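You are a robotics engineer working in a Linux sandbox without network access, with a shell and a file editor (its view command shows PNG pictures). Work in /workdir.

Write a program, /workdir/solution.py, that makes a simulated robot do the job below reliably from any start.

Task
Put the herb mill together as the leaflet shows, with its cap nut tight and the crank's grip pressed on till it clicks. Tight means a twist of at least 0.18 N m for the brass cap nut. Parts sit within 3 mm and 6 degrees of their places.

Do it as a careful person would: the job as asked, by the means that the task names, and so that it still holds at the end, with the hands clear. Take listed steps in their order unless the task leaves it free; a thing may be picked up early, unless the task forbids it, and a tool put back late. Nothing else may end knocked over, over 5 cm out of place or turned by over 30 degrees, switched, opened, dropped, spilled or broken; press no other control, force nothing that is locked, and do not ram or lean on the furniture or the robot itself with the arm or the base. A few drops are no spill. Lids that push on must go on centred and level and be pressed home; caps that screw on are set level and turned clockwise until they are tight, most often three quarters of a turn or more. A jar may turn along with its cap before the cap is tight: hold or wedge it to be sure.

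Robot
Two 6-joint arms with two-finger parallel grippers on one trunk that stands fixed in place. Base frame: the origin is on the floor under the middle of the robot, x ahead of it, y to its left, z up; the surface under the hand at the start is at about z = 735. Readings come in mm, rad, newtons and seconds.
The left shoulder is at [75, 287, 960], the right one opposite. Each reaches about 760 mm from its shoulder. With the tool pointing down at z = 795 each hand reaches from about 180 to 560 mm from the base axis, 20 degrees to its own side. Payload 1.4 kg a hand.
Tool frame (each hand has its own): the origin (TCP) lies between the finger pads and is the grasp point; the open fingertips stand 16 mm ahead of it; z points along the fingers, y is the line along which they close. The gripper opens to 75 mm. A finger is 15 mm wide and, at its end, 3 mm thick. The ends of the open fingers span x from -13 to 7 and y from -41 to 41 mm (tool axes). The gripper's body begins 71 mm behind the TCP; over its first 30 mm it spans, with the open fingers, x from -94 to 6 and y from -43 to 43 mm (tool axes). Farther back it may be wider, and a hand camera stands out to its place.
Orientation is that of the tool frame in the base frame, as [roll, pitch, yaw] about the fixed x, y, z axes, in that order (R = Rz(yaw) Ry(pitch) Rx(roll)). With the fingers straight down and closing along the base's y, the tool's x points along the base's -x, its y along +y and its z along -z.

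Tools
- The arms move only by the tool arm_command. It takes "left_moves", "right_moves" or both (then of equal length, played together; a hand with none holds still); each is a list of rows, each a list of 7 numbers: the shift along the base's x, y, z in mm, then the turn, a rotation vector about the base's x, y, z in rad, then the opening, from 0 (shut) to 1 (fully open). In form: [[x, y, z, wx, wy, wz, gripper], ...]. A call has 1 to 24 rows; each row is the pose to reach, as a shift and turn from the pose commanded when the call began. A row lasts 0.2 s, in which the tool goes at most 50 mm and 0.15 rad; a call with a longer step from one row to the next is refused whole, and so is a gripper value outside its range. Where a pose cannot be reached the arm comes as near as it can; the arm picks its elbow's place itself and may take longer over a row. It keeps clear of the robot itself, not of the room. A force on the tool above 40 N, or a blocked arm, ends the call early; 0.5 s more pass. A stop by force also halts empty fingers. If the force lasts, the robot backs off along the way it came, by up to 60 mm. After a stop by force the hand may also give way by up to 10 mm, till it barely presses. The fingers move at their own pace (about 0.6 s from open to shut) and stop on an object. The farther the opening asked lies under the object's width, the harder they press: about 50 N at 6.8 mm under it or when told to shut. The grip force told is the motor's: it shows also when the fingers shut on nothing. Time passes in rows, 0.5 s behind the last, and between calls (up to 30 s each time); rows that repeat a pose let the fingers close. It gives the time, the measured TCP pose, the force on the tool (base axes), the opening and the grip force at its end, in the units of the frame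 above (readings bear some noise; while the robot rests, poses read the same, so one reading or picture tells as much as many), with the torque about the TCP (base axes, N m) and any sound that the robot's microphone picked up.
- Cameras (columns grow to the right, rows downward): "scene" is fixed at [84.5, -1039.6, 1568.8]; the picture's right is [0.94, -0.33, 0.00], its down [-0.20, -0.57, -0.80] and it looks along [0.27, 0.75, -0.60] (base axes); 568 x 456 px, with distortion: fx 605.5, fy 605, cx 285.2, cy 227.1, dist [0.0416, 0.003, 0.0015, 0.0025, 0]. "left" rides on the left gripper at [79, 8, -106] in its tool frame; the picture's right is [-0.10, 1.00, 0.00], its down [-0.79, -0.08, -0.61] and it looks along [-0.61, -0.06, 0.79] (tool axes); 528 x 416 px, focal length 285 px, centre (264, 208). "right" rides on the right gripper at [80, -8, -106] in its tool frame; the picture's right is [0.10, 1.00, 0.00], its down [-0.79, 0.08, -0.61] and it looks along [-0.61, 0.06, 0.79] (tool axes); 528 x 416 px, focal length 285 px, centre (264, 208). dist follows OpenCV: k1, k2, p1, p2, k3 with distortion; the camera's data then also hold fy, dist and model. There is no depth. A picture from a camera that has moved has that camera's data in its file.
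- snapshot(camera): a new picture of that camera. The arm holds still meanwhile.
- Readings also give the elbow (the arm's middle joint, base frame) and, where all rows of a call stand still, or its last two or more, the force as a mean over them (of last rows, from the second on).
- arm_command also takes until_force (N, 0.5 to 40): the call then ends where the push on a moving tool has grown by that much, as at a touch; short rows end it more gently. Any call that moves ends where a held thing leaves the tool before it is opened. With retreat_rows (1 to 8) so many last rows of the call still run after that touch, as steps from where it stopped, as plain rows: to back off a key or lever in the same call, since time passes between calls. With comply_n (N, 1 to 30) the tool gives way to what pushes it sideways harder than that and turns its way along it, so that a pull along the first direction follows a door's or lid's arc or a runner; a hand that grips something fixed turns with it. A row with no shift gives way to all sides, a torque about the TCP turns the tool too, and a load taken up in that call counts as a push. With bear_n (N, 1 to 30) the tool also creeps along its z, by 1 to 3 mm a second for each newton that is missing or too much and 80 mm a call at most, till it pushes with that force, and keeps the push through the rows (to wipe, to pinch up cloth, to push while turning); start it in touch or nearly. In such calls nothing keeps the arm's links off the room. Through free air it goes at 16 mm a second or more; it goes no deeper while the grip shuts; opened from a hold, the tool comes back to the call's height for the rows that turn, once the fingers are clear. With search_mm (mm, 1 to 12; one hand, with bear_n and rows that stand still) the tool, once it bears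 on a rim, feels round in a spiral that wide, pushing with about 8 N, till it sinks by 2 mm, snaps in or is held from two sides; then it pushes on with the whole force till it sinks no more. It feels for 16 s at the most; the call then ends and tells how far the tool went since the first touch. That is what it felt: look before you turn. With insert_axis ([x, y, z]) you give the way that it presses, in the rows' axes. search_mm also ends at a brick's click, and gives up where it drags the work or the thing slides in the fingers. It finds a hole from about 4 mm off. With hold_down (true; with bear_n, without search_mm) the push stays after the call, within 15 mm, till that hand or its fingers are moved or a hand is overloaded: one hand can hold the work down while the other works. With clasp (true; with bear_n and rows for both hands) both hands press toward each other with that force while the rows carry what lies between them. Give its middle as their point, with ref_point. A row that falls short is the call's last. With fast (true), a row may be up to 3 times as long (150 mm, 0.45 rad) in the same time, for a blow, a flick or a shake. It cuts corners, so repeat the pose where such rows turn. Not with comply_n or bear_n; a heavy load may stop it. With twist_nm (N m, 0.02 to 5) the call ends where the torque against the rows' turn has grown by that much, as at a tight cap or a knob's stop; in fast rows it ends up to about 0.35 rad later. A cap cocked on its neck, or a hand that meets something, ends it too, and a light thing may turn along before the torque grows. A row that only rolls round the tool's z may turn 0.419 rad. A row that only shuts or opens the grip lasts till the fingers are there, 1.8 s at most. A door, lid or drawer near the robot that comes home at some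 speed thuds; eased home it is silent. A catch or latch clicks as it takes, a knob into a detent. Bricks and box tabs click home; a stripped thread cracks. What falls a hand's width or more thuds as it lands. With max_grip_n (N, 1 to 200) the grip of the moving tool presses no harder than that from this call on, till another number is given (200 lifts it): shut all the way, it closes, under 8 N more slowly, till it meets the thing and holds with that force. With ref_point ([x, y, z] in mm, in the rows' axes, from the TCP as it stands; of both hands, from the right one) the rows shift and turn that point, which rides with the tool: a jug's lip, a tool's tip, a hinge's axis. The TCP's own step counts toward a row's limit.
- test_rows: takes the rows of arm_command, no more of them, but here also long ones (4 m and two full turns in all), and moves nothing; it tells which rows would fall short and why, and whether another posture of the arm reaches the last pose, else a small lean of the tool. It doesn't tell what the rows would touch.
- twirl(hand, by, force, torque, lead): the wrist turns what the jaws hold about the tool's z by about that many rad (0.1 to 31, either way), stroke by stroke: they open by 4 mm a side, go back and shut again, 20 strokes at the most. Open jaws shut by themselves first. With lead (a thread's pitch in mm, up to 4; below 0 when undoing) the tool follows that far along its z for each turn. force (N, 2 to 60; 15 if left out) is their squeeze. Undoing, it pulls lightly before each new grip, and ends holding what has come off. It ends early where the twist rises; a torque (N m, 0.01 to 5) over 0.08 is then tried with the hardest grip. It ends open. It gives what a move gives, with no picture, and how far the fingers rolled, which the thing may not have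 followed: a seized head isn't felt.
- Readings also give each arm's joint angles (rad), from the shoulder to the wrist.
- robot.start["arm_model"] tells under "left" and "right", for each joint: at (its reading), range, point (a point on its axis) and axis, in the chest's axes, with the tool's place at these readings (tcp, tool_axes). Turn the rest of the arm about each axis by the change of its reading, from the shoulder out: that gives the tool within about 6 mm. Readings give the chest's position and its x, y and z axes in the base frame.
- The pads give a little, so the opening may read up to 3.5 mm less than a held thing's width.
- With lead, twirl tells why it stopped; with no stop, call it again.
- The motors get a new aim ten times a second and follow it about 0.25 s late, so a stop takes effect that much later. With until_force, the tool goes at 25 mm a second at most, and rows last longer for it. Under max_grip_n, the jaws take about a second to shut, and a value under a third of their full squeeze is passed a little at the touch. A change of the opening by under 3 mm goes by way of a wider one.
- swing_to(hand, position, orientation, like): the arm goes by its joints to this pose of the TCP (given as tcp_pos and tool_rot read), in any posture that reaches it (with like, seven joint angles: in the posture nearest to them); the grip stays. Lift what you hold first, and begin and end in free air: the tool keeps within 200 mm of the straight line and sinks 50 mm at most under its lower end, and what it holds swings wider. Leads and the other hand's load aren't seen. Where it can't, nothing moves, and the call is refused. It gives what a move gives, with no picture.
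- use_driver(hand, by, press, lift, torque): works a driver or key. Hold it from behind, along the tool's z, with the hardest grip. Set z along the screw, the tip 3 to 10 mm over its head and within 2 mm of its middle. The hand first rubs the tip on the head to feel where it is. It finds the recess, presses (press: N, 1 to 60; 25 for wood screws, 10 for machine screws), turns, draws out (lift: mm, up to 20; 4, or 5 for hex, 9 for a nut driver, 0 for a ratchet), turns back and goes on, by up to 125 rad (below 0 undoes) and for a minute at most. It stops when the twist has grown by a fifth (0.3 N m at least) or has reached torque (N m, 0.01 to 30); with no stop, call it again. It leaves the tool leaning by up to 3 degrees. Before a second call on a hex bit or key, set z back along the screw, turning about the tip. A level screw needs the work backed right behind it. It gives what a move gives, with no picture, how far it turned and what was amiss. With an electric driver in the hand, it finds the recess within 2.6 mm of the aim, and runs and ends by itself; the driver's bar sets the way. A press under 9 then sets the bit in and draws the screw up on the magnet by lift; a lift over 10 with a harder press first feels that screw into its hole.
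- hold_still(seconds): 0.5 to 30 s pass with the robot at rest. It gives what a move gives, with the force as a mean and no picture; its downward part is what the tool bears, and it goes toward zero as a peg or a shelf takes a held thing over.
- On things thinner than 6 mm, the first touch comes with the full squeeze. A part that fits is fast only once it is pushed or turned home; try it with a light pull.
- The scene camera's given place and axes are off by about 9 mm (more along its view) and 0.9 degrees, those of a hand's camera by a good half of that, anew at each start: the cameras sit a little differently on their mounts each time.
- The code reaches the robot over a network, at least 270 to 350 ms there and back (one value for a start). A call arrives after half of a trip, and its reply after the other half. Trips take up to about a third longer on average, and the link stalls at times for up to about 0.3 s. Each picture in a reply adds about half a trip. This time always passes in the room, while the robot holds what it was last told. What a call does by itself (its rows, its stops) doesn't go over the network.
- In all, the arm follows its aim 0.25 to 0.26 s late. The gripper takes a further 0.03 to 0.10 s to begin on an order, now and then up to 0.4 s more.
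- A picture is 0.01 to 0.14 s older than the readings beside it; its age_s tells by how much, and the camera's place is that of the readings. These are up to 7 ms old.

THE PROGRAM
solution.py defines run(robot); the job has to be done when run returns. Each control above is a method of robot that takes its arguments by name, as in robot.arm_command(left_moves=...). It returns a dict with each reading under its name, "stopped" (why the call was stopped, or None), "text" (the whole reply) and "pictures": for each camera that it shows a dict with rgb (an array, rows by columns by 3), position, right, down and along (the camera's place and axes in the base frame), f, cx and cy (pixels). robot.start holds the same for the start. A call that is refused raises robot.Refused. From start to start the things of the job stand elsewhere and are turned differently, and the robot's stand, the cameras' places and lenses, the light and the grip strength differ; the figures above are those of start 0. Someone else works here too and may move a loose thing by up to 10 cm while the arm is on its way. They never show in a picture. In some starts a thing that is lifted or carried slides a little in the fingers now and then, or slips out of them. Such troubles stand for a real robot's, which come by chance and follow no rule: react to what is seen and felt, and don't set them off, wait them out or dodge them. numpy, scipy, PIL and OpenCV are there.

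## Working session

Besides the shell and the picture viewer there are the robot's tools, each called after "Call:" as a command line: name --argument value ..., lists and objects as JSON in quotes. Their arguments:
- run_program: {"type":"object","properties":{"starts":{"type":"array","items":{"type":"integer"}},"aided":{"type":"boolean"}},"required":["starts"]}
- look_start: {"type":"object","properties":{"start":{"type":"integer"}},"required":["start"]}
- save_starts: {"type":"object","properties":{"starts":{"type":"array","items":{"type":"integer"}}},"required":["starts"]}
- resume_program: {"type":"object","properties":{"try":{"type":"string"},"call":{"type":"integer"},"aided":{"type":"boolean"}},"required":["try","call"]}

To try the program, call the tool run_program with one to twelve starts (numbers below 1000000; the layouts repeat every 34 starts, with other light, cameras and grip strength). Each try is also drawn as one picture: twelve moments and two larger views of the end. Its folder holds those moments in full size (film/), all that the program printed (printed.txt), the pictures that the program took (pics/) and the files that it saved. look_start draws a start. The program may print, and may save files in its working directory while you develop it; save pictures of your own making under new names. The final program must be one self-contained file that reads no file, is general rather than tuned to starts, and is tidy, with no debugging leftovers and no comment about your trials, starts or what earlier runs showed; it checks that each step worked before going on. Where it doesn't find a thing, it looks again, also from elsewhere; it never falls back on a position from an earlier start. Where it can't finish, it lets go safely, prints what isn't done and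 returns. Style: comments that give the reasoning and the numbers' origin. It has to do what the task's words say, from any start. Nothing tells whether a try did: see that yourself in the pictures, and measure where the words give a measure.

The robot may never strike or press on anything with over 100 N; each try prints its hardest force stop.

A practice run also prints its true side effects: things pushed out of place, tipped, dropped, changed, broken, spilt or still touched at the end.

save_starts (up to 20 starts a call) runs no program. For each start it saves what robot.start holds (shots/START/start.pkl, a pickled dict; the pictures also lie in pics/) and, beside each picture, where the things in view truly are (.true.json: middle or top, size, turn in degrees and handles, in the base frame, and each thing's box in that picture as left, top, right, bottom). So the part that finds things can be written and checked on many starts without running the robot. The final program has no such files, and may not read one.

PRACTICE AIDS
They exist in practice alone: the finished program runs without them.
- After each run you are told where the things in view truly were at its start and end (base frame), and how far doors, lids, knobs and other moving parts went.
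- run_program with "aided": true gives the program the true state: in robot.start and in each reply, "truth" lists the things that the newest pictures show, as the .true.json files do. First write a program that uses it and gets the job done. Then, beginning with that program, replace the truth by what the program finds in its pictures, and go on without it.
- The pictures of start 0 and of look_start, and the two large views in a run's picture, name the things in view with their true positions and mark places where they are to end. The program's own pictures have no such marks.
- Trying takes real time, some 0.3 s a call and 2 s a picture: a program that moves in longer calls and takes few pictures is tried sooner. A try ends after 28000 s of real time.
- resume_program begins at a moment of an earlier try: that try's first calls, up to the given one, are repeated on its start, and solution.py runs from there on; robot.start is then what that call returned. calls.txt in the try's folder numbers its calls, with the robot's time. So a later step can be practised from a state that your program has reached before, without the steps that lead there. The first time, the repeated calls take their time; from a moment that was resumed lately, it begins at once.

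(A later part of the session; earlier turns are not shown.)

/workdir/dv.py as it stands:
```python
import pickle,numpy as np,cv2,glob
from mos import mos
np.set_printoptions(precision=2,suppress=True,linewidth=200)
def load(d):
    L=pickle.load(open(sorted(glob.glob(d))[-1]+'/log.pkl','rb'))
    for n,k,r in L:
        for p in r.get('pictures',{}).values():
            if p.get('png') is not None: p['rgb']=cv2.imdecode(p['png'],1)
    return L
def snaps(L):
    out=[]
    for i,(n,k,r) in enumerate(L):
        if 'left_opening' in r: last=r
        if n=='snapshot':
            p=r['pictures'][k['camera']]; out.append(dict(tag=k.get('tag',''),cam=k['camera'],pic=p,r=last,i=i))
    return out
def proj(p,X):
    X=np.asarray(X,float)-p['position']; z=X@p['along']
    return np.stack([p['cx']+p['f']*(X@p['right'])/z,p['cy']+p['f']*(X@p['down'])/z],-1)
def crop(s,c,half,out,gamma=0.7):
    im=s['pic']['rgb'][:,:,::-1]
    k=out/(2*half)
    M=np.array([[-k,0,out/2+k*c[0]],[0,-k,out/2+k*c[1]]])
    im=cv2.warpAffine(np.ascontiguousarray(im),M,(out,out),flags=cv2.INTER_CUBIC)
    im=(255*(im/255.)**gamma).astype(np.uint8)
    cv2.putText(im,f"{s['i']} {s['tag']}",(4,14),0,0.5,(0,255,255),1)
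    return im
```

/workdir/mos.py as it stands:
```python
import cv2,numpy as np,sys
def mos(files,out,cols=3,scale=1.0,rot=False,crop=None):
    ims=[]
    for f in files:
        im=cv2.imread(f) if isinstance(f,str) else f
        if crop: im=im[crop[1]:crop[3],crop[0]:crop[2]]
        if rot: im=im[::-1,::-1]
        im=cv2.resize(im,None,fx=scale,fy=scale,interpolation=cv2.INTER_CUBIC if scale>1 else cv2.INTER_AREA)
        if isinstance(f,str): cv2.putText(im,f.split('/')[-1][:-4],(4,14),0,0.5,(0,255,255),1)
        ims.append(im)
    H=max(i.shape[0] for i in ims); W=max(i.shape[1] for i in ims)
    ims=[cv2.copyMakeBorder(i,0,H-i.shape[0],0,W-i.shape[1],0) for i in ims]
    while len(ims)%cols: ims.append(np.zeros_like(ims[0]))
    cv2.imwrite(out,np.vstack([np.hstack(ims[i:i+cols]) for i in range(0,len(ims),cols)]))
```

```bash
cd /workdir; cat src/h_plan.py src/i_hands.py dev_head.py mk.py e_setup.py e3.py
```

```text
# ---------------------------------------------------------------------------
# Planning: which arm holds a part in which way, and where it changes its hold if no
# single hold suits both ends.
# ---------------------------------------------------------------------------

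def way_out(tool):
    """Upward, within the plane of the fingers."""
    closing = tool[..., :3, 1]
    return unit(UP - closing * closing[..., 2:])


def park_of(arm):
    return inverse(arm.base, tool_at((200, 1.03 * arm.base[1], 1000)))


def open_for(grip):
    return min(75.0, grip.width + 16)


def pose_costs(room, arm, stations, opening, snug=(), load=None):
    """How awkward it is for an arm to pass through tool poses (one stack for each station on
    the way); infinite where it can't. Near a joint's end or another thing it costs more."""
    joints = inverse(arm.base, np.array(stations))
    slack = arm.slack(joints).min(0)
    cost = np.full(slack.shape, np.inf)
    good = slack > 0.07
    if good.any():
        parked = park_of(room.arms[arm is room.arms[0]])
        free = np.min([room.clearance(arm, each[good], opening, load, snug, other=parked) for each in joints], 0)
        cost[good] = np.where(free > 0, 12 * np.maximum(0.3 - slack[good], 0) + 0.3 * np.maximum(12 - free, 0), np.inf)
    return cost


def hold_costs(room, part, T, rise, picking, snug=()):
    """The cost of each hold [arm, spin, grip] on a part at pose T, with the hand coming down
    from `rise` above. To pick, it also needs a look from farther back."""
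    thing = room.things[part]
    kept, thing.pose = thing.pose, T
    tools = T @ part.spins[:, None] @ np.array([grip.tool for grip in part.grips])
    openings = np.array([open_for(grip) for grip in part.grips])
    costs = np.zeros((2,) + tools.shape[:2])
    for k, arm in enumerate(room.arms):
        for opening in set(openings):
            some = tools[:, openings == opening]
            stations = [some, shifted(some, rise * way_out(some))] + [some @ at(z=-70)] * picking
            costs[k][:, openings == opening] = pose_costs(room, arm, stations, opening, (part, *snug))
    thing.pose = kept
    return costs + np.abs([grip.lean for grip in part.grips]) / 20


def overlap(part, T=np.eye(4)):
    """How far the hand rises till its fingers are clear of a part."""
    return np.ptp(apply(T, part.shape.cloud)[:, 2]) * 0.6 + 12


def free_spots(room, part, count=5):
    """Level places with room around them, spread over the board, the handiest first."""
    board = room.things[BOARD].pose
    size = norm(part.shape.cloud - part.middle)[:].max()
    spots = apply(board, [(x, y, 9) for x in span(size - 140, 140 - size, 15) for y in span(-330, 330, 20)])
    others = [other for other in room.things if other not in (part, BOARD)]
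    free = np.min([room.distance(spots + UP * z, others, 150) for z in (2, 25, 110)], 0) - size
    fittings = apply(board, [(-27, 313, 9), (-72, -243, 9), (-72, -301, 9)])
    free = np.minimum(np.minimum(free, norm(spots[:, None] - fittings).min(1) - size - 15), spots[:, 0] - size - 175)
    cost = np.where(free > 8, np.abs(spots[:, 0] - 330) + 0.4 * np.abs(spots[:, 1]) + 4 * np.maximum(50 - free, 0), np.inf)
    found = []
    while len(found) < count and np.isfinite(cost.min()):
        found.append(spots[cost.argmin()])
        cost[norm(spots - found[-1]) < 100] = np.inf
    return found


def stops_for(room, part):
    """Poses in which a part may be set down on its way: upright, or lying as it lies now."""
    now = pose(turn=room.things[part].pose[:3, :3])
    turns = [turned(2, yaw) for yaw in range(0, 360 // len(part.spins), 30)]
    if tilt_of(now) > 60:
        turns += [turned(2, yaw) @ now for yaw in range(0, 360, 30)]
    return [room.rested(part, pose(spot) @ turn @ pose(-part.middle)) for spot in free_spots(room, part) for turn in turns]


HOP = 7.0       # setting a part down once more costs as much as a very awkward hold


def plan_hop(room, part, goals, rise, snug=(), allowed=True):
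    """The first hop of the cheapest way to bring a part to one of the goal poses."""
    now = room.things[part].pose
    start = hold_costs(room, part, now, overlap(part, now), True)
    ends = [(T, np.where(allowed, hold_costs(room, part, T, rise, False, snug), np.inf)) for T in goals]
    value = [0.0] * len(ends)
    if min((start.min(1) + cost.min(1)).min() for _, cost in ends) > HOP:
        ends += [(T, hold_costs(room, part, T, overlap(part, T), True)) for T in stops_for(room, part)]
        best = np.array([cost.min(1) for _, cost in ends])
        value = np.where(np.arange(len(ends)) < len(goals), 0, np.inf)
        for _ in range(4):
            onward = (best + value[:, None, None]).min(0)
            value = np.minimum(value, (best + onward).min((1, 2)) + HOP)
    totals = np.array([start.min(1) + cost.min(1) + rest for (_, cost), rest in zip(ends, value)])
    if not np.isfinite(totals.min()):
        raise Trouble(f"no hand can take the {part.name} from where it lies to where it belongs")
    end, side, k = np.unravel_index(totals.argmin(), totals.shape)
    T, cost = ends[end]
    first, last = part.spins[start[side, :, k].argmin()], part.spins[cost[side, :, k].argmin()]
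    grip = part.grips[k]
    return SimpleNamespace(arm=room.arms[side], grip=grip, grasp=first @ grip.tool, to=T @ last @ inv(first),
                           final=end < len(goals), cost=totals.min())


# ---------------------------------------------------------------------------
# Handling: looking, picking and setting down.
# ---------------------------------------------------------------------------

def carried(known, source, to):
    """What is known about a nudge at one pose's origin, told about another's."""
    lever = np.eye(6)
    lever[:3, 3:] = np.cross(np.eye(3), to[:3, 3] - source[:3, 3])
    return lever.T @ known @ lever


def loosened(known, play):
    return np.linalg.inv(np.linalg.inv(known) + np.linalg.inv(play))


class Hands:
    def __init__(self, robot):
        self.robot = robot
        self.arms = [Arm(robot, hand) for hand in BASES]
        self.room = Room(self.arms)
        self.things = self.room.things
        self.mounted = {MILL: np.eye(4)}        # poses in the mill's frame

    def look(self, arm):
        return View(arm, self.robot.snapshot(camera=arm.hand)["pictures"][arm.hand])

    def go(self, arm, joints, skip=()):
        """Takes an arm through free air to these joint angles, with the other one out of its way."""
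        if np.isnan(joints).any():
            raise Trouble("a pose is out of reach")
        if arm.adrift:
            arm.resync()
        if not arm.follow(self.room.route(arm, joints, (arm.held, *skip)), 30 if arm.held else 42):
            raise Trouble("the arm was stopped on its way")

    def park(self, arm):
        if norm(arm.joints - park_of(arm)) > 0.15:
            self.go(arm, park_of(arm))

    def match(self, view, part, T, known, reach=0, depths=(0,), beside=None):
        """Fits a part in a picture, near the pose T, with all other things as possible blockers."""
        view.blockers = [(other.shape, thing.pose) for other, thing in self.things.items()
                         if other not in (part, BOARD) and (beside is None or other in beside)]
        starts = [T]
        if reach:
            sight = unit(apply(T, part.middle) - view.eye)
            slides = sorted((view.slide(part.shape, shifted(T, sight * far), reach) for far in depths), key=lambda found: -found[0])
            starts = [start for _, start in slides[:2]]
        fit = max((view.fit(part.shape, start, known, (5, 4, 3, 3, 2, 1.5, 1.5), T) for start in starts), key=lambda fit: fit.share)
        note("match", view, part, T, fit)
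        return fit

    def relocate(self, arm, part, reach, doubt):
        """Measures a loose part anew, from where the hand is."""
        thing, view = self.things[part], self.look(arm)
        fit = self.match(view, part, thing.pose, spread(doubt, doubt, doubt, doubt if len(part.spins) < 24 else 0.1),
                         reach, (-doubt, 0, doubt))
        if fit.share < 0.45:
            raise Trouble(f"the {part.name} is not where it was")
        thing.pose = fit.pose

    def in_hand(self, arm, view, doubt=1.0):
        """Measures how the part sits between the fingers. It can slide along the pads and swivel
        about the line between them, but not otherwise."""
        part, T = arm.held, view.tool @ arm.hold
        axes = np.kron(np.eye(2), view.tool[:3, :3])
        known = axes @ np.diag(np.r_[1.5 * doubt, 0.6, 1.5 * doubt, np.radians([1.5, 3 * doubt, 2])] ** -2.0) @ axes.T
        fit = self.match(view, part, T, carried(known, view.tool @ at(z=9), T), 10, beside=())
        if fit.share > 0.4:
            arm.hold = inv(view.tool) @ fit.pose
        self.things[part].pose = view.tool @ arm.hold
        return fit

    def pick(self, part, hop):
        arm, thing = hop.arm, self.things[part]
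        self.park(self.arms[arm is self.arms[0]])
        arm.grip = 1.0
        self.go(arm, inverse(arm.base, thing.pose @ hop.grasp @ at(z=-70)))
        self.relocate(arm, part, 40, 8)
        arm.grip = open_for(hop.grip) / 75
        tool = thing.pose @ hop.grasp
        arm.line(shifted(tool, overlap(part, thing.pose) * way_out(tool)))
        self.relocate(arm, part, 12, 2)
        tool = thing.pose @ hop.grasp
        arm.settle(shifted(tool, min(20, overlap(part, thing.pose)) * way_out(tool)), -way_out(tool), 0.9)
        arm.line(tool, 6)
        self.relocate(arm, part, 8, 1)
        say("before closing", gap(thing.pose @ hop.grasp, arm.tool) * [1, 1, 1, 57, 57, 57])
        arm.set_grip(0, max_grip_n=35)
        say("closed", arm.opening, hop.grip.width, arm.reply[arm.hand + "_gripper_force"])
        if not hop.grip.width - 5 < arm.opening < hop.grip.width + 3:
            raise Trouble(f"the fingers missed the {part.name}")
        arm.held, arm.hold = part, inv(arm.tool) @ thing.pose
        before = arm.hold
        arm.line(shifted(arm.tool, 25 * UP), 10, learn=0.8)
        fit = self.in_hand(arm, self.look(arm), 1.5)
        say("in hand", fit.share, gap(arm.hold, before) * [1, 1, 1, 57, 57, 57])

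    def let_go(self, arm, rise):
        part = arm.held
        self.things[part].pose = arm.tool @ arm.hold
        arm.set_grip(min(75, arm.opening + 12))
        arm.held = None
        arm.line(shifted(arm.tool, rise * way_out(arm.tool)), 10, learn=0)

    def set_down(self, arm, T):
        part = arm.held
        self.go(arm, inverse(arm.base, shifted(T, 25 * UP) @ inv(arm.hold)))
        self.in_hand(arm, self.look(arm))
        arm.line(shifted(T, 12 * UP) @ inv(arm.hold), 6)
        arm.line(shifted(T, -7 * UP) @ inv(arm.hold), 3, learn=0)
        say("set down", gap(T, arm.tool @ arm.hold) * [1, 1, 1, 57, 57, 57], arm.force)
        self.let_go(arm, overlap(part, T))




import pickle, time, traceback
np.set_printoptions(precision=1, suppress=True, linewidth=200)
KNOWN = {'t', 'text', 'stopped', 'pictures', 'truth', 'taken'}
class Tap:
    def __init__(s, robot):
        global TAP
        TAP = s; s.r = robot; s.start = robot.start; s.Refused = robot.Refused; s.log = [('start', {}, robot.start)]
        s.truth = {t['name']: t for t in robot.start.get('truth', [])}; s.notes = []; s.lines = []; s.states = {}
    def __getattr__(s, name):
        def call(**k):
            try: r = getattr(s.r, name)(**k)
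            except s.Refused as e:
                s.log.append((name, k, {'refused': str(e)})); say('REFUSED', name, e); raise
            s.log.append((name, k, r))
            for t in r.get('truth', []): s.truth[t['name']] = t
            odd = [f'{a}: {b}' for a, b in r.items() if a not in KNOWN and not a.startswith(('left_', 'right_', 'chest', 'stops so', 'hardest')) and 'joints allow' not in a]
            if name != 'test_rows' and (r.get('stopped') or odd): say('  !!', name, r.get('stopped'), odd)
            return r
        return call
    def save(s):
        for n, k, r in s.log[1:]:
            for p in r.get('pictures', {}).values():
                if isinstance(p.get('rgb'), np.ndarray): p['png'] = cv2.imencode('.png', p['rgb'])[1]; p['rgb'] = None
        pickle.dump(s.log, open('log.pkl', 'wb')); pickle.dump((s.notes, s.states), open('notes.pkl', 'wb'))
        open('say.txt', 'w').write('\n'.join(s.lines) + '\n')
    def keep(s, key, W):
        s.states[key] = dict(call=len(s.log) - 1, arms=[{k: (v.name if isinstance(v, Part) else v) for k, v in vars(a).items() if k not in ('robot', 'reply')} for a in W.arms],
            things={p.name: t.pose for p, t in W.things.items()}, mounted={p.name: T for p, T in W.mounted.items()}, truth=dict(s.truth))
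    def restore(s, W, st):
        N = {p.name: p for p in globals().values() if isinstance(p, Part)}
        for a, d in zip(W.arms, st['arms']): vars(a).update(d); a.held = N.get(a.held); a.read(s.start)
        for n, T in st['things'].items(): W.things[N[n]] = Thing(N[n], T)
        W.mounted = {N[n]: T for n, T in st['mounted'].items()}; s.truth = {**st['truth'], **s.truth}
def say(*a):
    TAP.lines.append(f"[{len(TAP.log) - 1}] " + ' '.join(f'{x:.2f}' if isinstance(x, float) else str(x) for x in a))
def note(kind, view, part, T, fit):
    TAP.notes.append(dict(i=len(TAP.log) - 1, hand=view.arm.hand, part=part.name, T=T, pose=fit.pose, share=fit.share, length=fit.length, weight=fit.weight,
        errors=view.arm.errors, motor=view.motor, held=view.arm.held is part, mount=view.arm.mount, blockers=[([p.name for p in globals().values() if isinstance(p, Part) and p.shape is sh][0], B) for sh, B in view.blockers]))
import sys,glob,pickle,base64
src=''.join(open(f).read() for f in sorted(glob.glob('/workdir/src/*.py')))+open('/workdir/dev_head.py').read()
st='STATE = None\n'
if len(sys.argv)>2:
    d=sorted(glob.glob(sys.argv[2]))[-1]; S=pickle.load(open(d+'/notes.pkl','rb'))[1][sys.argv[3]]
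    st=f'import base64\nSTATE = pickle.loads(base64.b64decode({base64.b64encode(pickle.dumps(S))!r}))\n'; print(d,'call',S['call'])
open('/workdir/solution.py','w').write(src+st+open(sys.argv[1]).read())
compile(open('/workdir/solution.py').read(),'s','exec')
D6=np.array([1,1,1,57.3,57.3,57.3])
def tpose(t,P): return at(*t['centre'],t['yaw'])@pose(-P.middle)
def setup(robot):
    W=Hands(robot); T=robot.truth
    for a in W.arms: a.resync(); a.follow(park_of(a),40)
    t=T['mill body']; mill=Thing(MILL,tpose(t,MILL),spread(0.5,0.7,0.1+t['tilt'],0.5))
    for a in W.arms:
        s=np.sign(a.base[1]); find_mount(W.look(a))
        c=mill.middle; az=heading(c-a.base)
        C=np.array([(az+y,p,d) for y in range(-75,76,15) for p in range(-10,46,5) for d in (230,280,330)])
        P=tool_at([0,0,0],C[:,0],C[:,1]); ray=unit([-np.sin(0.28),0,np.cos(0.28)])
        P=shifted(P,c-apply(P,a.mount[:3,3])-C[:,2:]*(P[:,:3,:3]@ray)); J=inverse(a.base,P)
        ok=(a.slack(J)>0.12)&(P[:,2,3]>900)&(P[:,0,3]<560)&(s*P[:,1,3]>-110)&(P[:,1,3]<350)&(apply(P,a.mount[:3,3])[:,2]>920)
        J=J[ok]; got=[np.median(J,0)]; Wt=np.array([2,1,1,1,1.5,1])
        for k in range(5): got.append(J[np.min([norm((J-g)*Wt) for g in got],0).argmax()])
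        got=got[1:]
        while got:
            got.sort(key=lambda j:-norm(j-a.joints)); j=got.pop()
            mid=(j+a.joints)/2; Tm=forward(a.base,mid); up=inverse(a.base,shifted(Tm,[0,0,max(0,930-Tm[2,3])]))
            a.follow([mid if np.isnan(up).any() else up,j],40); v=W.look(a)
            sg=unit(mill.middle-v.eye); first=sum(x.arm is a for x in mill.sightings)<3
            tries=sorted([v.slide(MILL.shape,nudged(mill.pose,np.r_[sg*d,sg*r]),55 if first else 20) for d in ((-25,-12,0,12,25) if first else (0,)) for r in ((-.09,-.06,-.03,0,.03,.06,.09) if first else (0,))],key=lambda x:-x[0])
            f=max([v.fit(MILL.shape,X,spread(30,30,10,10),(5,5,4,4,3,3,2,2,1.5,1.5)) for _,X in tries[:3]],key=lambda f:f.share)
            if f.share>0.66: mill.saw(f); res=adjust(W.arms,[mill],2)
        a.follow(inverse(a.base,tool_at([300,s*200,1020],0,10)),40); W.look(a); a.follow(park_of(a),40)
    say('cal',len(mill.sightings),res)
    W.things[MILL]=mill; b=T.get('mill work board') or dict(centre=[440,0],yaw=-90); W.things[BOARD]=Thing(BOARD,at(*b['centre'][:2],735,b['yaw']+90))
    for P in PARTS: W.things[P]=Thing(P,tpose(T[P.name],P))
    return W
D6=np.array([1,1,1,57.3,57.3,57.3])
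def tpose(t,P): return at(*t['centre'],t['yaw'])@pose(-P.middle)
def setup(robot):
    W=Hands(robot); T=robot.truth
    for a in W.arms: a.resync(); a.follow(park_of(a),40)
    t=T['mill body']; mill=Thing(MILL,tpose(t,MILL),spread(0.5,0.7,0.1+t['tilt'],0.5))
    for a in W.arms:
        s=np.sign(a.base[1]); find_mount(W.look(a))
        c=mill.middle; az=heading(c-a.base)
        C=np.array([(az+y,p,d) for y in range(-75,76,15) for p in range(-10,46,5) for d in (230,280,330)])
        P=tool_at([0,0,0],C[:,0],C[:,1]); ray=unit([-np.sin(0.28),0,np.cos(0.28)])
        P=shifted(P,c-apply(P,a.mount[:3,3])-C[:,2:]*(P[:,:3,:3]@ray)); J=inverse(a.base,P)
        ok=(a.slack(J)>0.12)&(P[:,2,3]>900)&(P[:,0,3]<560)&(s*P[:,1,3]>-110)&(P[:,1,3]<350)&(apply(P,a.mount[:3,3])[:,2]>920)
        J=J[ok]; got=[np.median(J,0)]; Wt=np.array([2,1,1,1,1.5,1])
        for k in range(5): got.append(J[np.min([norm((J-g)*Wt) for g in got],0).argmax()])
        got=got[1:]
        while got:
            got.sort(key=lambda j:-norm(j-a.joints)); j=got.pop()
            mid=(j+a.joints)/2; Tm=forward(a.base,mid); up=inverse(a.base,shifted(Tm,[0,0,max(0,930-Tm[2,3])]))
            a.follow([mid if np.isnan(up).any() else up,j],40); v=W.look(a)
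            sg=unit(mill.middle-v.eye); first=sum(x.arm is a for x in mill.sightings)<3
            tries=sorted([v.slide(MILL.shape,nudged(mill.pose,np.r_[sg*d,sg*r]),55 if first else 20) for d in ((-25,-12,0,12,25) if first else (0,)) for r in ((-.09,-.06,-.03,0,.03,.06,.09) if first else (0,))],key=lambda x:-x[0])
            f=max([v.fit(MILL.shape,X,spread(30,30,10,10),(5,5,4,4,3,3,2,2,1.5,1.5)) for _,X in tries[:3]],key=lambda f:f.share)
            if f.share>0.66: mill.saw(f); res=adjust(W.arms,[mill],2)
        a.follow(inverse(a.base,tool_at([300,s*200,1020],0,10)),40); W.look(a); a.follow(park_of(a),40)
    say('cal',len(mill.sightings),res)
    W.things[MILL]=mill; b=T.get('mill work board') or dict(centre=[440,0],yaw=-90); W.things[BOARD]=Thing(BOARD,at(*b['centre'][:2],735,b['yaw']+90))
    for P in PARTS: W.things[P]=Thing(P,tpose(T[P.name],P))
    return W

# hover, gates, guide
STEPS={SCREEN:(95,[83.6],MILL),RING:(95,[73.6],MILL),CONE:(100,[83.6],MILL),HOPPER:(195,[90],RING),LID:(194,[168.3],CONE),SPACER:(194,[168.3],CONE),CRANK:(194,[168.3],CONE),NUT:(194,[182],CONE),GRIP:(200,[187],CRANK)}
def sight(W,arm,part,first):
    v=W.look(arm); out=[]
    if arm.held: f=W.in_hand(arm,v); out.append(f.share)
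    known=spread(4,4,1.5,2) if first else spread(1.5,1.5,0.5,0.5); M=W.things[MILL].pose
    f=W.match(v,MILL,M,known,20 if first else 0); out.append(f.share)
    if f.share>0.62: M=f.pose; known=known+f.weight
    G=STEPS[part][2]; T=M
    if G is not MILL:
        T=M@at(0,0,G.seat,yaw_of(W.mounted[G]))
        f=W.match(v,G,T,carried(loosened(known,spread(0.6,0.2,0.8,1 if G is not CRANK else 5)),M,T),6); out.append(f.share)
        if f.share>0.4: T=f.pose; W.mounted[G]=nudged(np.eye(4),gap(inv(M)@T,np.eye(4)))
    for Q,local in W.mounted.items(): W.things[Q].pose=M@local
    return T@at(69.7 if part is GRIP else 0,0,-G.seat),np.array(out)*100,v
def square(W,v):
    C=W.things[CONE].pose; S=[]
    v.blockers=[(o.shape,t.pose) for o,t in W.things.items() if o in W.mounted and o not in (MILL,CONE)]
    for a in range(0,90,5): S.append(v.slide(SQUARE.shape,C@turned(2,a),1)[0])
    a=np.argmax(S)*5; say('square',np.array(S)*100,'yaw',wrap(yaw_of(C)+a,90),'truth',wrap(TAP.truth['cone burr']['yaw'],90))
    W.mounted[CONE]=W.mounted[CONE]@turned(2,a); W.things[CONE].pose=C@turned(2,a)
def insert(W,arm,part,to):
    yaw=yaw_of(inv(W.things[MILL].pose)@to); hover,gates,_=STEPS[part]
    W.go(arm,inverse(arm.base,shifted(to,(hover-part.seat)*UP)@inv(arm.hold)))
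    def at_height(axis,z):
        M=W.things[MILL].pose
        return pose(apply(axis,[0,0,z]),(M@turned(2,yaw))[:3,:3])
    axis,sh,v=sight(W,arm,part,True)
    def where(): return (inv(axis)@arm.tool@arm.hold)[:3,3]
    say('hover',where(),sh)
    for k,gate in enumerate(gates):
        if hover-gate>20: arm.settle(at_height(axis,hover-6)@inv(arm.hold),within=1.0); arm.line(at_height(axis,gate+8)@inv(arm.hold),8)
        for n in range(3):
            m=arm.settle(at_height(axis,gate+3)@inv(arm.hold))
            axis,sh,v=sight(W,arm,part,False)
            err=gap(at_height(axis,gate+3),arm.tool@arm.hold)
            say('gate',gate,'settle',m[:3],'err',err*D6,'shares',sh,'axis',(inv(W.things[MILL].pose)@at_height(axis,gate))[:3,3])
            if norm(err[:2])<0.7 and abs(err[2])<2 and norm(err[3:])<0.025: break
        z=part.seat-5
        arm.line(at_height(axis,z)@inv(arm.hold),3,learn=0)
        say('down to',z,'is',where(),'force',arm.force)
        axis,sh,v=sight(W,arm,part,False); say('seen',where(),sh)
        if where()[2]>part.seat+3.5:
            arm.send(np.array([arm.aim]*2),bear_n=8,search_mm=3,insert_axis=[0,0,-1]); arm.aim=arm.motor.copy(); arm.adrift=True
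            say('searched',where(),arm.force)
            axis,sh,v=sight(W,arm,part,False); say('seen',where(),sh)
    W.let_go(arm,max(overlap(part),min(35,hover-part.seat)))
    W.mounted[part]=at(0,0,part.seat,yaw)
    v=W.look(arm); g=W.match(v,MILL,W.things[MILL].pose,spread(2,2,1,1),8); T=g.pose@W.mounted[part]
    f=W.match(v,part,T,spread(1.5,5,3,3),8); rel=inv(g.pose)@f.pose; say('after',rel[:3,3],tilt_of(rel),f.share,g.share,'TRUTH',robot_truth(part))
    for Q,local in W.mounted.items(): W.things[Q].pose=g.pose@local
    if part is SPACER:
        axis,sh,v=sight(W,arm,CRANK,False); square(W,v)
    print(part.name,rel[:3,3],robot_truth(part))
def robot_truth(P):
    t,m=TAP.truth[P.name],TAP.truth['mill body']; return (np.array(t['centre'])-m['centre']+[0,0,MILL.middle[2]-P.middle[2]],t['tilt'])
def mount(W,part):
    W.things[part].pose=tpose(TAP.truth[part.name],part)
    for k in range(4):
        M=W.things[MILL].pose
        goals=[M@at(0,0,part.seat)]
        if part is CRANK: goals=[M@at(0,0,part.seat,yaw_of(W.mounted[CONE])+a) for a in (0,90,180,270)]
        hop=plan_hop(W.room,part,goals,STEPS[part][0]-part.seat,W.mounted)
        say('==',part.name,hop.arm.hand,'lean',hop.grip.lean,'final',hop.final,hop.cost,hop.to[:3,3])
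        try: W.pick(part,hop)
        except Trouble as e:
            say('TROUBLE',e); hop.arm.set_grip(60); hop.arm.line(shifted(hop.arm.tool,40*UP)); W.things[part].pose=tpose(TAP.truth[part.name],part); continue
        if hop.final: return insert(W,hop.arm,part,hop.to)
        W.set_down(hop.arm,hop.to)
def run(robot):
    robot=Tap(robot)
    try:
        W=setup(robot)
        for part in PARTS[:7]:
            robot.keep(part.name,W); mount(W,part)
        for a in W.arms: W.park(a)
        robot.keep('end',W)
    except Exception: print(traceback.format_exc()[-500:])
    robot.save()
```

```bash
cd /workdir; cat dl.py sh.py q5.py aims.py tab.py; ls runs; ls start0/pics
```

```text
import glob,os
for f in sorted(glob.glob('/workdir/src/*.py')): exec(compile(open(f).read(),f,'exec'))
from dv import load,snaps,mos
import pickle,time
BYNAME={p.name:p for p in PARTS+[MILL]}
def truth(L):
    T={}
    for n,k,r in L:
        for t in r.get('truth',[]): T[t['name']]=t
    return T
def tpose(t):
    P=BYNAME[t['name']]; T=at(*t['centre'],t['yaw'])
    return T@pose(-P.middle)
def views(L):
    A={h:Arm(SimpleNamespace(start=L[0][2]),h) for h in BASES}; out=[]
    for i,(n,k,r) in enumerate(L):
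        if 'left_opening' in r:
            for a in A.values(): a.read(r)
        if n=='snapshot' and k['camera']!='scene':
            v=View(A[k['camera']],r['pictures'][k['camera']]); v.tag=k.get('tag',''); v.i=i; out.append(v)
    return A,out
def show(v,items,out=400,half=None,text='',gamma=0.7):
    U=[v.project(apply(T,v.outline(sh,T)[0])) for sh,T in items]
    if len(U[0])==0: c=v.centre; half=264
    else: lo,hi=U[0].min(0),U[0].max(0); c=(lo+hi)/2; half=half or (hi-lo).max()/2+12
    k=out/(2*half); M=np.array([[-k,0,out/2+k*(c[0]-0.5)],[0,-k,out/2+k*(c[1]-0.5)]])
    im=cv2.warpAffine(np.ascontiguousarray(v.rgb[:,:,::-1]),M,(out,out),flags=cv2.INTER_CUBIC); im=(255*(im/255.)**gamma).astype(np.uint8)
    for u,col in zip(U,[(0,255,0),(255,255,0),(255,0,255),(0,128,255)]*5):
        for p in u: cv2.circle(im,tuple(np.round((out/2-k*(p-c))*16).astype(int).tolist()),10,col,-1,cv2.LINE_AA,4)
    cv2.putText(im,text,(4,14),0,0.5,(0,255,255),1); return im

ALL={p.name:p for p in globals().values() if isinstance(p,Part)}
class Run:
    def __init__(s,d):
        d=sorted(glob.glob(d))[-1]; s.d=d; s.L=load(d); s.N,s.S=pickle.load(open(d+'/notes.pkl','rb'))
    def view(s,i):
        n,k,r=s.L[i]; h=k['camera']; st=s.L[0][2]
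        a=Arm(SimpleNamespace(start={**st,'pictures':{h:r['pictures'][h]}}),h)
        a.read([x[2] for x in s.L[:i] if 'left_opening' in x[2]][-1])
        ns=[n for n in s.N if n['i']==i]
        if ns: a.errors,a.mount,a.motor=ns[0]['errors'],ns[0]['mount'],ns[0]['motor']
        v=View(a,r['pictures'][h]); v.notes=ns; v.truth={t['name']:t for t in r.get('truth',[])}; v.i=i; return v
    def draw(s,i,part=None,half=None,out=420,plain=False,gamma=0.7):
        v=s.view(i); U=[]
        for n in v.notes:
            v.blockers=[(ALL[b].shape,B) for b,B in n['blockers']]; U.append((n['part'],v.project(apply(n['pose'],v.outline(ALL[n['part']].shape,n['pose'])[0])),n))
        sel=[u for u in U if part is None or part in u[0]]
        if sel: n=sel[0][2]; u=v.project(apply(n['pose'],ALL[n['part']].shape.cloud)); u=np.clip(u,0,[528,416]); c=(u.min(0)+u.max(0))/2; half=half or np.ptp(u,axis=0).max()/2+15
        else: c=v.centre; half=half or 264
        k=out/(2*half); M=np.array([[-k,0,out/2+k*(c[0]-0.5)],[0,-k,out/2+k*(c[1]-0.5)]])
        im=cv2.warpAffine(np.ascontiguousarray(v.rgb[:,:,::-1]),M,(out,out),flags=cv2.INTER_CUBIC); im=(255*(im/255.)**gamma).astype(np.uint8)
        if not plain:
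            for (_,u,_),col in zip(U,[(0,255,0),(255,255,0),(255,0,255),(0,128,255)]*5):
                for p in u: cv2.circle(im,tuple(np.round((out/2-k*(p-c))*16).astype(int).tolist()),8,col,-1,cv2.LINE_AA,4)
        cv2.putText(im,f"{i} "+' '.join(f"{u[2]['share']:.2f}" for u in U),(4,14),0,0.5,(0,255,255),1); return im
from dl import *
import sys
ims=[]; cols=3
for arg in sys.argv[1:]:
    if arg.startswith('runs/'): R=Run(arg); continue
    if arg.startswith('cols='): cols=int(arg[5:]); continue
    p=(arg.split(':')+['','',''])[:4]; ims.append(R.draw(int(p[0]),p[1] or None,float(p[2]) if p[2] else None,plain=bool(p[3])))
mos(ims,'v/a.png',cols)
from dl import *
import sys
from collections import defaultdict
np.set_printoptions(precision=1,suppress=True,linewidth=220)
G=defaultdict(list)
for d in sorted(sum([glob.glob(a) for a in sys.argv[1:]],[])):
    L=pickle.load(open(d+'/log.pkl','rb')); N,_=pickle.load(open(d+'/notes.pkl','rb')); by=defaultdict(list)
    for n in N: by[n['i']].append(n)
    for i,ns in by.items():
        m=[n for n in ns if n['part']=='mill body' and n['share']>0.75 and n['length']>300]; tr={t['name']:t for t in L[i][2].get('truth',[])}
        if not m or 'mill body' not in tr: continue
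        m=m[0]; cam=forward(BASES[m['hand']],true_joints(m['motor'],m['errors']))@m['mount']
        for n in ns:
            if n is m or n['part'] not in tr or n['share']<0.55 or n['part']=='mill body': continue
            P=ALL[n['part']]; t=tr[n['part']]
            if t['tilt']>3: continue
            rel=apply(inv(m['pose']),apply(n['pose'],P.middle))-MILL.middle
            tm=tr['mill body']; true=apply(turned(2,-yaw_of(m['pose'])),np.array(t['centre'])-tm['centre'])
            e=m['pose'][:3,:3]@(rel-true); e=apply(turned(2,-heading(cam[:3,2])),e)
            G[(n['part'],n['held'])].append((d[-7:],e))
for k,v in G.items():
    print(k,len(v),'mean',np.mean([e for _,e in v],0),'sd',np.std([e for _,e in v],0),'|',*[np.mean([e for dd,e in v if dd==d],0) for d in sorted({d for d,_ in v})])
from dl import *
import sys
np.set_printoptions(precision=1,suppress=True,linewidth=220)
def aims(L):
    cmd={}; raw={}; out=[]
    for i,(n,k,r) in enumerate(L):
        if 'left_opening' not in r: continue
        new={h:pose(r[h+'_tcp_pos'],Rotation.from_euler('xyz',r[h+'_tool_rot']).as_matrix()) for h in BASES}
        if n=='swing_to': cmd[k['hand']]=pose(k['position'],Rotation.from_euler('xyz',k['orientation']).as_matrix())
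        if n=='arm_command':
            for h in BASES:
                if h+'_moves' in k and h in cmd:
                    P=nudged(cmd[h],np.array(k[h+'_moves'])[:,:6]); J=inverse(BASES[h],np.concatenate([cmd[h][None],P]))
                    out.append(SimpleNamespace(i=i,h=h,aims=J,m0=inverse(BASES[h],raw[h]),m=inverse(BASES[h],new[h]),T=new[h],T0=raw[h],k=k,r=r)); cmd[h]=new[h] if r['stopped'] else P[-1]
        raw=new
    return out
if __name__=='__main__':
    L=load(sys.argv[1]); a,b=map(int,sys.argv[2:4])
    for c in aims(L):
        if a<=c.i<=b: print(c.i,c.h[0],len(c.aims)-1,'lag',(c.aims[-1]-c.m)*1000,'moved',(c.m-c.m0)*1000,'last3',(c.aims[-1]-c.aims[-min(6,len(c.aims))])*1000,c.T[:3,3],np.array(c.r[c.h+'_force']))
import json,glob,pickle,numpy as np
T={}
for s in range(34):
    d={}
    for f in glob.glob(f'shots/{s}/pics/*.true.json'):
        for t in json.load(open(f))['things']: d[t['name']]=t
    T[s]=d
names=sorted({n for d in T.values() for n in d})
print(names)
for n in names[7:]:
    print(n, {tuple(d[n]['size']) for d in T.values() if n in d})
    print('  ',' | '.join(f"{s}:{d[n]['centre'][0]:.0f},{d[n]['centre'][1]:.0f},{d[n]['centre'][2]:.0f} y{d[n]['yaw']:.0f}"+(f" t{d[n]['tilt']}" if d[n]['tilt'] else '') for s,d in T.items() if n in d))
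003_start26
004_start26
005_start1
005_start7
006_start14
006_start21
006_start33
007_start33
008_start26
009_start26
010_start0
010_start1
010_start10
010_start11
010_start2
010_start3
010_start4
010_start5
010_start6
010_start7
010_start8
010_start9
011_start14
011_start16
011_start21
012_start21
013_start21
014_start14
014_start16
014_start21
015_start16
000_left.json
000_left.png
000_right.json
000_right.png
000_scene.json
000_scene.png
```

View /workdir/start0/pics/000_scene.png

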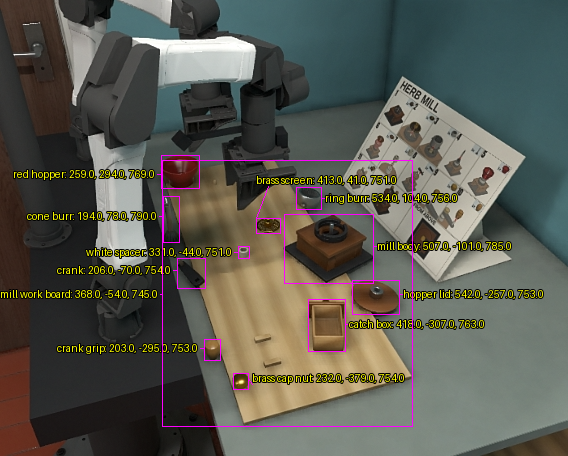

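```bash
cd /workdir; cat runs/014_start14/say.txt | cut -c1-220; cat runs/014_start14/printed.txt | head -40; ls runs/014_start14 v; cat dv.py; python3 - <<'E'
import json
for t in json.load(open('shots/14/pics/000_scene.true.json'))['things']: print(t)
E
```

```text
[34] cal 10 [ 3.1  4.3  3.5  7.1 11.7  2.7  3.   3.1  3.4  2.5]
[34] == brass screen left lean 10 final True 1.00 [408.2  34.  801.8]
[44] before closing [-0.3  0.3 -0.2  0.8  0.8  0.2]
[45] closed 17.00 17.60 31.70
[47] in hand 0.75714284 [-0.8 -0.   0.9 -0.7 -0.8  0.2]
[49] hover [  2.5  -3.  100.2] [80.4 89.6]
[55] gate 83.60 settle [ 0.4 -0.4  1.3] err [ 0.2 -0.2  1.1  0.2 -0.1 -0.1] shares [76.7 89. ] axis [ 0.   0.  83.6]
[56] down to 52.60 is [ 0.4 -0.3 57.2] force [ 2.7 -2.8  4.3]
[57] seen [ 0.8  0.  58.3] [43.8 87.2]
[60] after [ 1.6  0.4 57.7] 0.49 0.6652977 0.93353033 TRUTH (array([ 0. ,  0. , 57.8]), 0)
[60] == ring burr left lean 0 final True 0.00 [408.6  36.1 800.9]
[67] before closing [-2.4 -0.5 -2.2  0.3  0.3  1.1]
[68] closed 55.20 54.80 34.80
[70] in hand 0.80785406 [-0.7  0.3  0.3 -0.2 -0.3 -0.1]
[73] hover [ 0.6  1.  92.8] [89.7 86.4]
[82] gate 73.60 settle [-0.9  0.1 -3. ] err [-1.1  0.4 -3.6  0.1  0.2  0. ] shares [92.6 86.4] axis [ 0.  -0.  73.6]
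[85] gate 73.60 settle [ 0.1 -0.1 -1.1] err [-0.3  0.1 -0.8  0.1  0.1  0.1] shares [90.7 87.6] axis [ 0.   0.  73.6]
[86] down to 55.30 is [-2.8  0.4 64.9] force [-2.8  2.   2.7]
[87] seen [-2.5  0.7 66.4] [62.3 83. ]
[88]   !! arm_command None ['the left tool went since the first touch: [1.4, -0.4, -2.7]']
[88] searched [-0.2 -0.1 62.4] [ 4.4 -2.1 10.4]
[89] seen [-1.2 -0.1 63.5] [82.8 80. ]
[90]   !! arm_command stopped in row 1 (left hand): the force on the tool passed its limit at 40 N (the readings are from after the stop); the commanded pose is now the measured one ['stopped in row 1 (left hand): the fo
[92] after [-1.   0.1 64. ] 0.66 0.9023256 0.88366365 TRUTH (array([ 0. ,  0. , 60.9]), 0)
[92] == cone burr left lean 0 final True 0.00 [407.6  36.  811.5]
[102] before closing [-0.2 -0.6 -1.1  0.4 -0.4 -0. ]
[103] closed 11.20 11.80 33.60
[105] in hand 0.692079 [-1.1  0.1  0.9  0.1  0.3  0. ]
[108] hover [-3.3 -0.  99.2] [56.2 87.9]
[112] gate 83.60 settle [-0.2 -0.3  0.5] err [-0.6  0.1 -0.2 -0.1  0.1 -0.2] shares [61.8 89.8] axis [ 0.  -0.  83.6]
[113] down to 66.60 is [ 0.6 -0.1 73.7] force [ 2.5 -2.   4.8]
[114] seen [ 0.3 -0.1 74.9] [68.5 92. ]
[117] after [-0.8 -0.9 76. ] 0.54 0.8070148 0.96052474 TRUTH (array([ 0. ,  0. , 71.5]), 0)
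[117] == red hopper left lean 30 final True 3.00 [407.7  35.5 817.5]
[128] before closing [-0.5 -1.5 -0.  -0.1  0.  -0.2]
[129] closed 3.10 2.50 34.90
[131] in hand 0.47627783 [-2.1  3.2  1.6 -0.4  0.1 -0.3]
[134] hover [ -0.2   3.1 193.4] [81.3 80.3 65.1]
[144] gate 90 settle [ 0.  -1.  -0.3] err [-2.3  0.3 -2.5 -0.6  0.1 -0.1] shares [81.3 86.6 58.1] axis [ 0.8  0.8 90. ]
[150] gate 90 settle [1.  0.4 1.3] err [ 1.7  1.4  1.2 -0.2 -0.6  0.1] shares [84.3 92.  62.8] axis [ 0.9  1.4 90.1]
[153] gate 90 settle [0.2 0.4 0.9] err [-0.2 -0.4  0.9 -0.  -0.2 -0. ] shares [81.3 90.1 73.5] axis [ 0.5  0.9 89.9]
[154] down to 73.00 is [ 0.5 -0.6 78.4] force [ 4.2 -1.   4.8]
[155] seen [-0.6  0.3 78.8] [81.3 91.2 81.1]
[158] after [ 0.8  0.3 79.1] 0.34 0.8621491 0.9189189 TRUTH (array([ 1. ,  0. , 78.2]), 0)
[158] == hopper lid right lean 20 final True 2.00 [407.1  34.3 863.4]
[163] TROUBLE the hopper lid is not where it was
[165] == hopper lid right lean 20 final True 2.00 [407.1  34.3 863.4]
[176] before closing [ 0.4  1.6 -1.1 -0.8 -0.2  0. ]
[177] closed 25.00 24.80 33.30
[179] in hand 0.8530811 [ 0.  -1.   0.6 -0.  -0.2 -0.2]
[182] hover [ -3.8   1.1 185.9] [92.  93.6 59.4]
[194] gate 168.30 settle [-0.3 -0.1  0.6] err [-0.5 -0.1  0.1 -0.2  0.1  0.1] shares [94.4 90.4 69.3] axis [  1.6   1.  168.5]
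[196] down to 117.70 is [  0.1   0.9 123.1] force [5.2 4.2 5.2]
[197] seen [ -2.3   0.5 124.1] [79.9 86.1 77.6]
[200] after [  0.2   0.8 123.9] 0.29 0.81930035 0.9094354 TRUTH (array([  1. ,   1. , 122.4]), 0)
[200] == white spacer left lean 10 final True 1.37 [408.9  33.4 891.5]
[212] before closing [-0.2 -0.  -0.1  0.3 -0.1 -0. ]
[213] closed 20.50 22.10 31.20
[215] in hand 0.77370906 [-0.4  0.3  0.8  0.1  0.  -0.1]
[218] hover [ -5.2   0.3 198.1] [71.1 79.9 81.1]
[227] gate 168.30 settle [-0.7 -0.2 -0.8] err [-1.  -0.4 -1.5 -0.1 -0.1 -0.1] shares [75.2 79.  61.9] axis [ -0.9  -0.2 168.3]
[230] gate 168.30 settle [-0.   0.1  0.5] err [0.  0.3 1.3 0.6 0.  0.1] shares [74.4 78.3 64.8] axis [ -0.9  -0.1 168.3]
[231] down to 142.40 is [  0.1  -0.5 145. ] force [ 0.9 -0.1  3.7]
[232] seen [  0.1  -0.8 146.4] [73.8 73.9 72.8]
[235] after [ -0.1  -0.7 146.2] 2.55 0.7948806 0.85757846 TRUTH (array([  0. ,   1. , 147.9]), 0)
[236] square [34.1 37.1 37.3 36.3 36.5 35.1 30.9 31.2 29.1 27.3 28.2 27.  28.2 28.4 26.9 27.7 28.5 30.4] yaw -34.00 truth -44.00
[236] == crank right lean 30 final True 4.68 [410.9  36.  900.7]
[246] before closing [ 1.9 -0.4  0.2 -0.2  0.3 -0.4]
[247] closed 21.70 22.50 32.30
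[249] in hand 0.79599476 [-0.1 -1.7  0.  -0.5  0.1 -0.9]
[252] hover [  4.2   0.2 187.8] [80.1  0.  67.6]
[260] gate 168.30 settle [ 0.1  0.2 -1.3] err [ 2.8  2.4 -6.4  0.1 -0.4  0. ] shares [81.7 92.3 75. ] axis [  1.6  -2.4 169.4]
[266] gate 168.30 settle [1.1 0.2 1.2] err [ 2.1  2.5 -0.5  0.3 -0.2 -0.5] shares [ 84.5 100.   51.4] axis [  2.8  -0.1 168.6]
[272] gate 168.30 settle [-0.5 -1.1 -1.3] err [ 0.1  1.  -1.5  0.6 -0.5 -0.1] shares [ 84.  100.   67.3] axis [  3.8   1.8 168.5]
[273] down to 156.00 is [  0.8  -0.7 172. ] force [2.9 2.4 4.2]
[274] seen [ -4.1  -6.2 171.5] [ 61.1 100.   70.4]
[275]   !! arm_command stopped in row 2 (right hand): it sank and bears again, or is held from two sides; the commanded pose is now the measured one ['the right tool went since the first touch: [5.5, 5.8, -7.2]', 'stoppe
[275] searched [  7.7  -8.2 162.5] [-0.6 -0.5  0.7]
[276] seen [ 13.6  -6.4 164.4] [35.3  0.  49.9]
[279] after [  2.3  -1.1 163.5] 0.92 0.3141215 0.00 TRUTH (array([ 35. ,  35. , 153.9]), 23)
brass screen [ 1.6  0.4 57.7] (array([ 0. ,  0. , 57.8]), 0)
ring burr [-1.   0.1 64. ] (array([ 0. ,  0. , 60.9]), 0)
cone burr [-0.8 -0.9 76. ] (array([ 0. ,  0. , 71.5]), 0)
red hopper [ 0.8  0.3 79.1] (array([ 1. ,  0. , 78.2]), 0)
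hopper lid [  0.2   0.8 123.9] (array([  1. ,   1. , 122.4]), 0)
white spacer [ -0.1  -0.7 146.2] (array([  0. ,   1. , 147.9]), 0)
crank [  2.3  -1.1 163.5] (array([ 35. ,  35. , 153.9]), 23)
runs/014_start14:
calls.txt
film
film.png
log.pkl
notes.pkl
pics
printed.txt
say.txt
solution.py

v:
a.png
b.png
c.png
s0.png
sc0.png
sc12.png
sc18.png
sc6.png
import pickle,numpy as np,cv2,glob
from mos import mos
np.set_printoptions(precision=2,suppress=True,linewidth=200)
def load(d):
    L=pickle.load(open(sorted(glob.glob(d))[-1]+'/log.pkl','rb'))
    for n,k,r in L:
        for p in r.get('pictures',{}).values():
            if p.get('png') is not None: p['rgb']=cv2.imdecode(p['png'],1)
    return L
def snaps(L):
    out=[]
    for i,(n,k,r) in enumerate(L):
        if 'left_opening' in r: last=r
        if n=='snapshot':
            p=r['pictures'][k['camera']]; out.append(dict(tag=k.get('tag',''),cam=k['camera'],pic=p,r=last,i=i))
    return out
def proj(p,X):
    X=np.asarray(X,float)-p['position']; z=X@p['along']
    return np.stack([p['cx']+p['f']*(X@p['right'])/z,p['cy']+p['f']*(X@p['down'])/z],-1)
def crop(s,c,half,out,gamma=0.7):
    im=s['pic']['rgb'][:,:,::-1]
    k=out/(2*half)
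    M=np.array([[-k,0,out/2+k*c[0]],[0,-k,out/2+k*c[1]]])
    im=cv2.warpAffine(np.ascontiguousarray(im),M,(out,out),flags=cv2.INTER_CUBIC)
    im=(255*(im/255.)**gamma).astype(np.uint8)
    cv2.putText(im,f"{s['i']} {s['tag']}",(4,14),0,0.5,(0,255,255),1)
    return im
{'name': 'mill body', 'centre': [409.0, 32.0, 786.0], 'size': [140.0, 140.0, 84.0], 'yaw': 0.0, 'tilt': 0, 'foot_top_z': [744.0, 828.0], 'box': [206, 210, 277, 271]}
{'name': 'brass screen', 'centre': [372.0, 223.0, 751.0], 'size': [55.0, 55.0, 14.0], 'yaw': -30.0, 'tilt': 0, 'foot_top_z': [744.0, 758.0], 'box': [221, 190, 243, 204]}
{'name': 'ring burr', 'centre': [477.0, 387.0, 759.0], 'size': [69.0, 56.0, 30.0], 'yaw': 2.0, 'tilt': 0, 'foot_top_z': [744.0, 774.0], 'box': [261, 148, 288, 168]}
{'name': 'cone burr', 'centre': [350.0, 357.0, 799.0], 'size': [34.0, 33.0, 111.0], 'yaw': 52.0, 'tilt': 0, 'foot_top_z': [744.0, 855.0], 'box': [220, 130, 233, 173]}
{'name': 'red hopper', 'centre': [596.0, 46.0, 769.0], 'size': [94.0, 94.0, 51.0], 'yaw': 156.0, 'tilt': 0, 'foot_top_z': [744.0, 795.0], 'box': [311, 210, 356, 252]}
{'name': 'hopper lid', 'centre': [575.0, -273.0, 756.0], 'size': [95.0, 95.0, 25.0], 'yaw': -153.0, 'tilt': 0, 'foot_top_z': [744.0, 769.0], 'box': [311, 345, 373, 399]}
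{'name': 'white spacer', 'centre': [514.0, 187.0, 751.0], 'size': [22.0, 22.0, 14.0], 'yaw': -157.0, 'tilt': 0, 'foot_top_z': [744.0, 758.0], 'box': [286, 198, 296, 208]}
{'name': 'crank', 'centre': [461.0, -266.0, 757.0], 'size': [90.0, 24.0, 26.0], 'yaw': -75.0, 'tilt': 0, 'foot_top_z': [744.0, 770.0], 'box': [255, 345, 281, 398]}
{'name': 'catch box', 'centre': [628.0, -112.0, 761.0], 'size': [68.0, 107.0, 39.0], 'yaw': 178.0, 'tilt': 11, 'foot_top_z': [735.0, 786.0], 'box': [337, 267, 382, 322]}
{'name': 'brass cap nut', 'centre': [300.0, -248.0, 747.0], 'size': [27.0, 27.0, 20.0], 'yaw': 176.0, 'tilt': 17, 'foot_top_z': [733.0, 760.0], 'box': [158, 355, 176, 374]}
{'name': 'crank grip', 'centre': [346.0, -234.0, 762.0], 'size': [28.0, 28.0, 35.0], 'yaw': -178.0, 'tilt': 0, 'foot_top_z': [744.0, 779.0], 'box': [187, 338, 205, 361]}
{'name': 'mill work board', 'centre': [461.0, 16.0, 745.0], 'size': [800.0, 300.0, 20.0], 'yaw': -90.0, 'tilt': 0, 'foot_top_z': [735.0, 755.0], 'box': [158, 157, 379, 454]}
```

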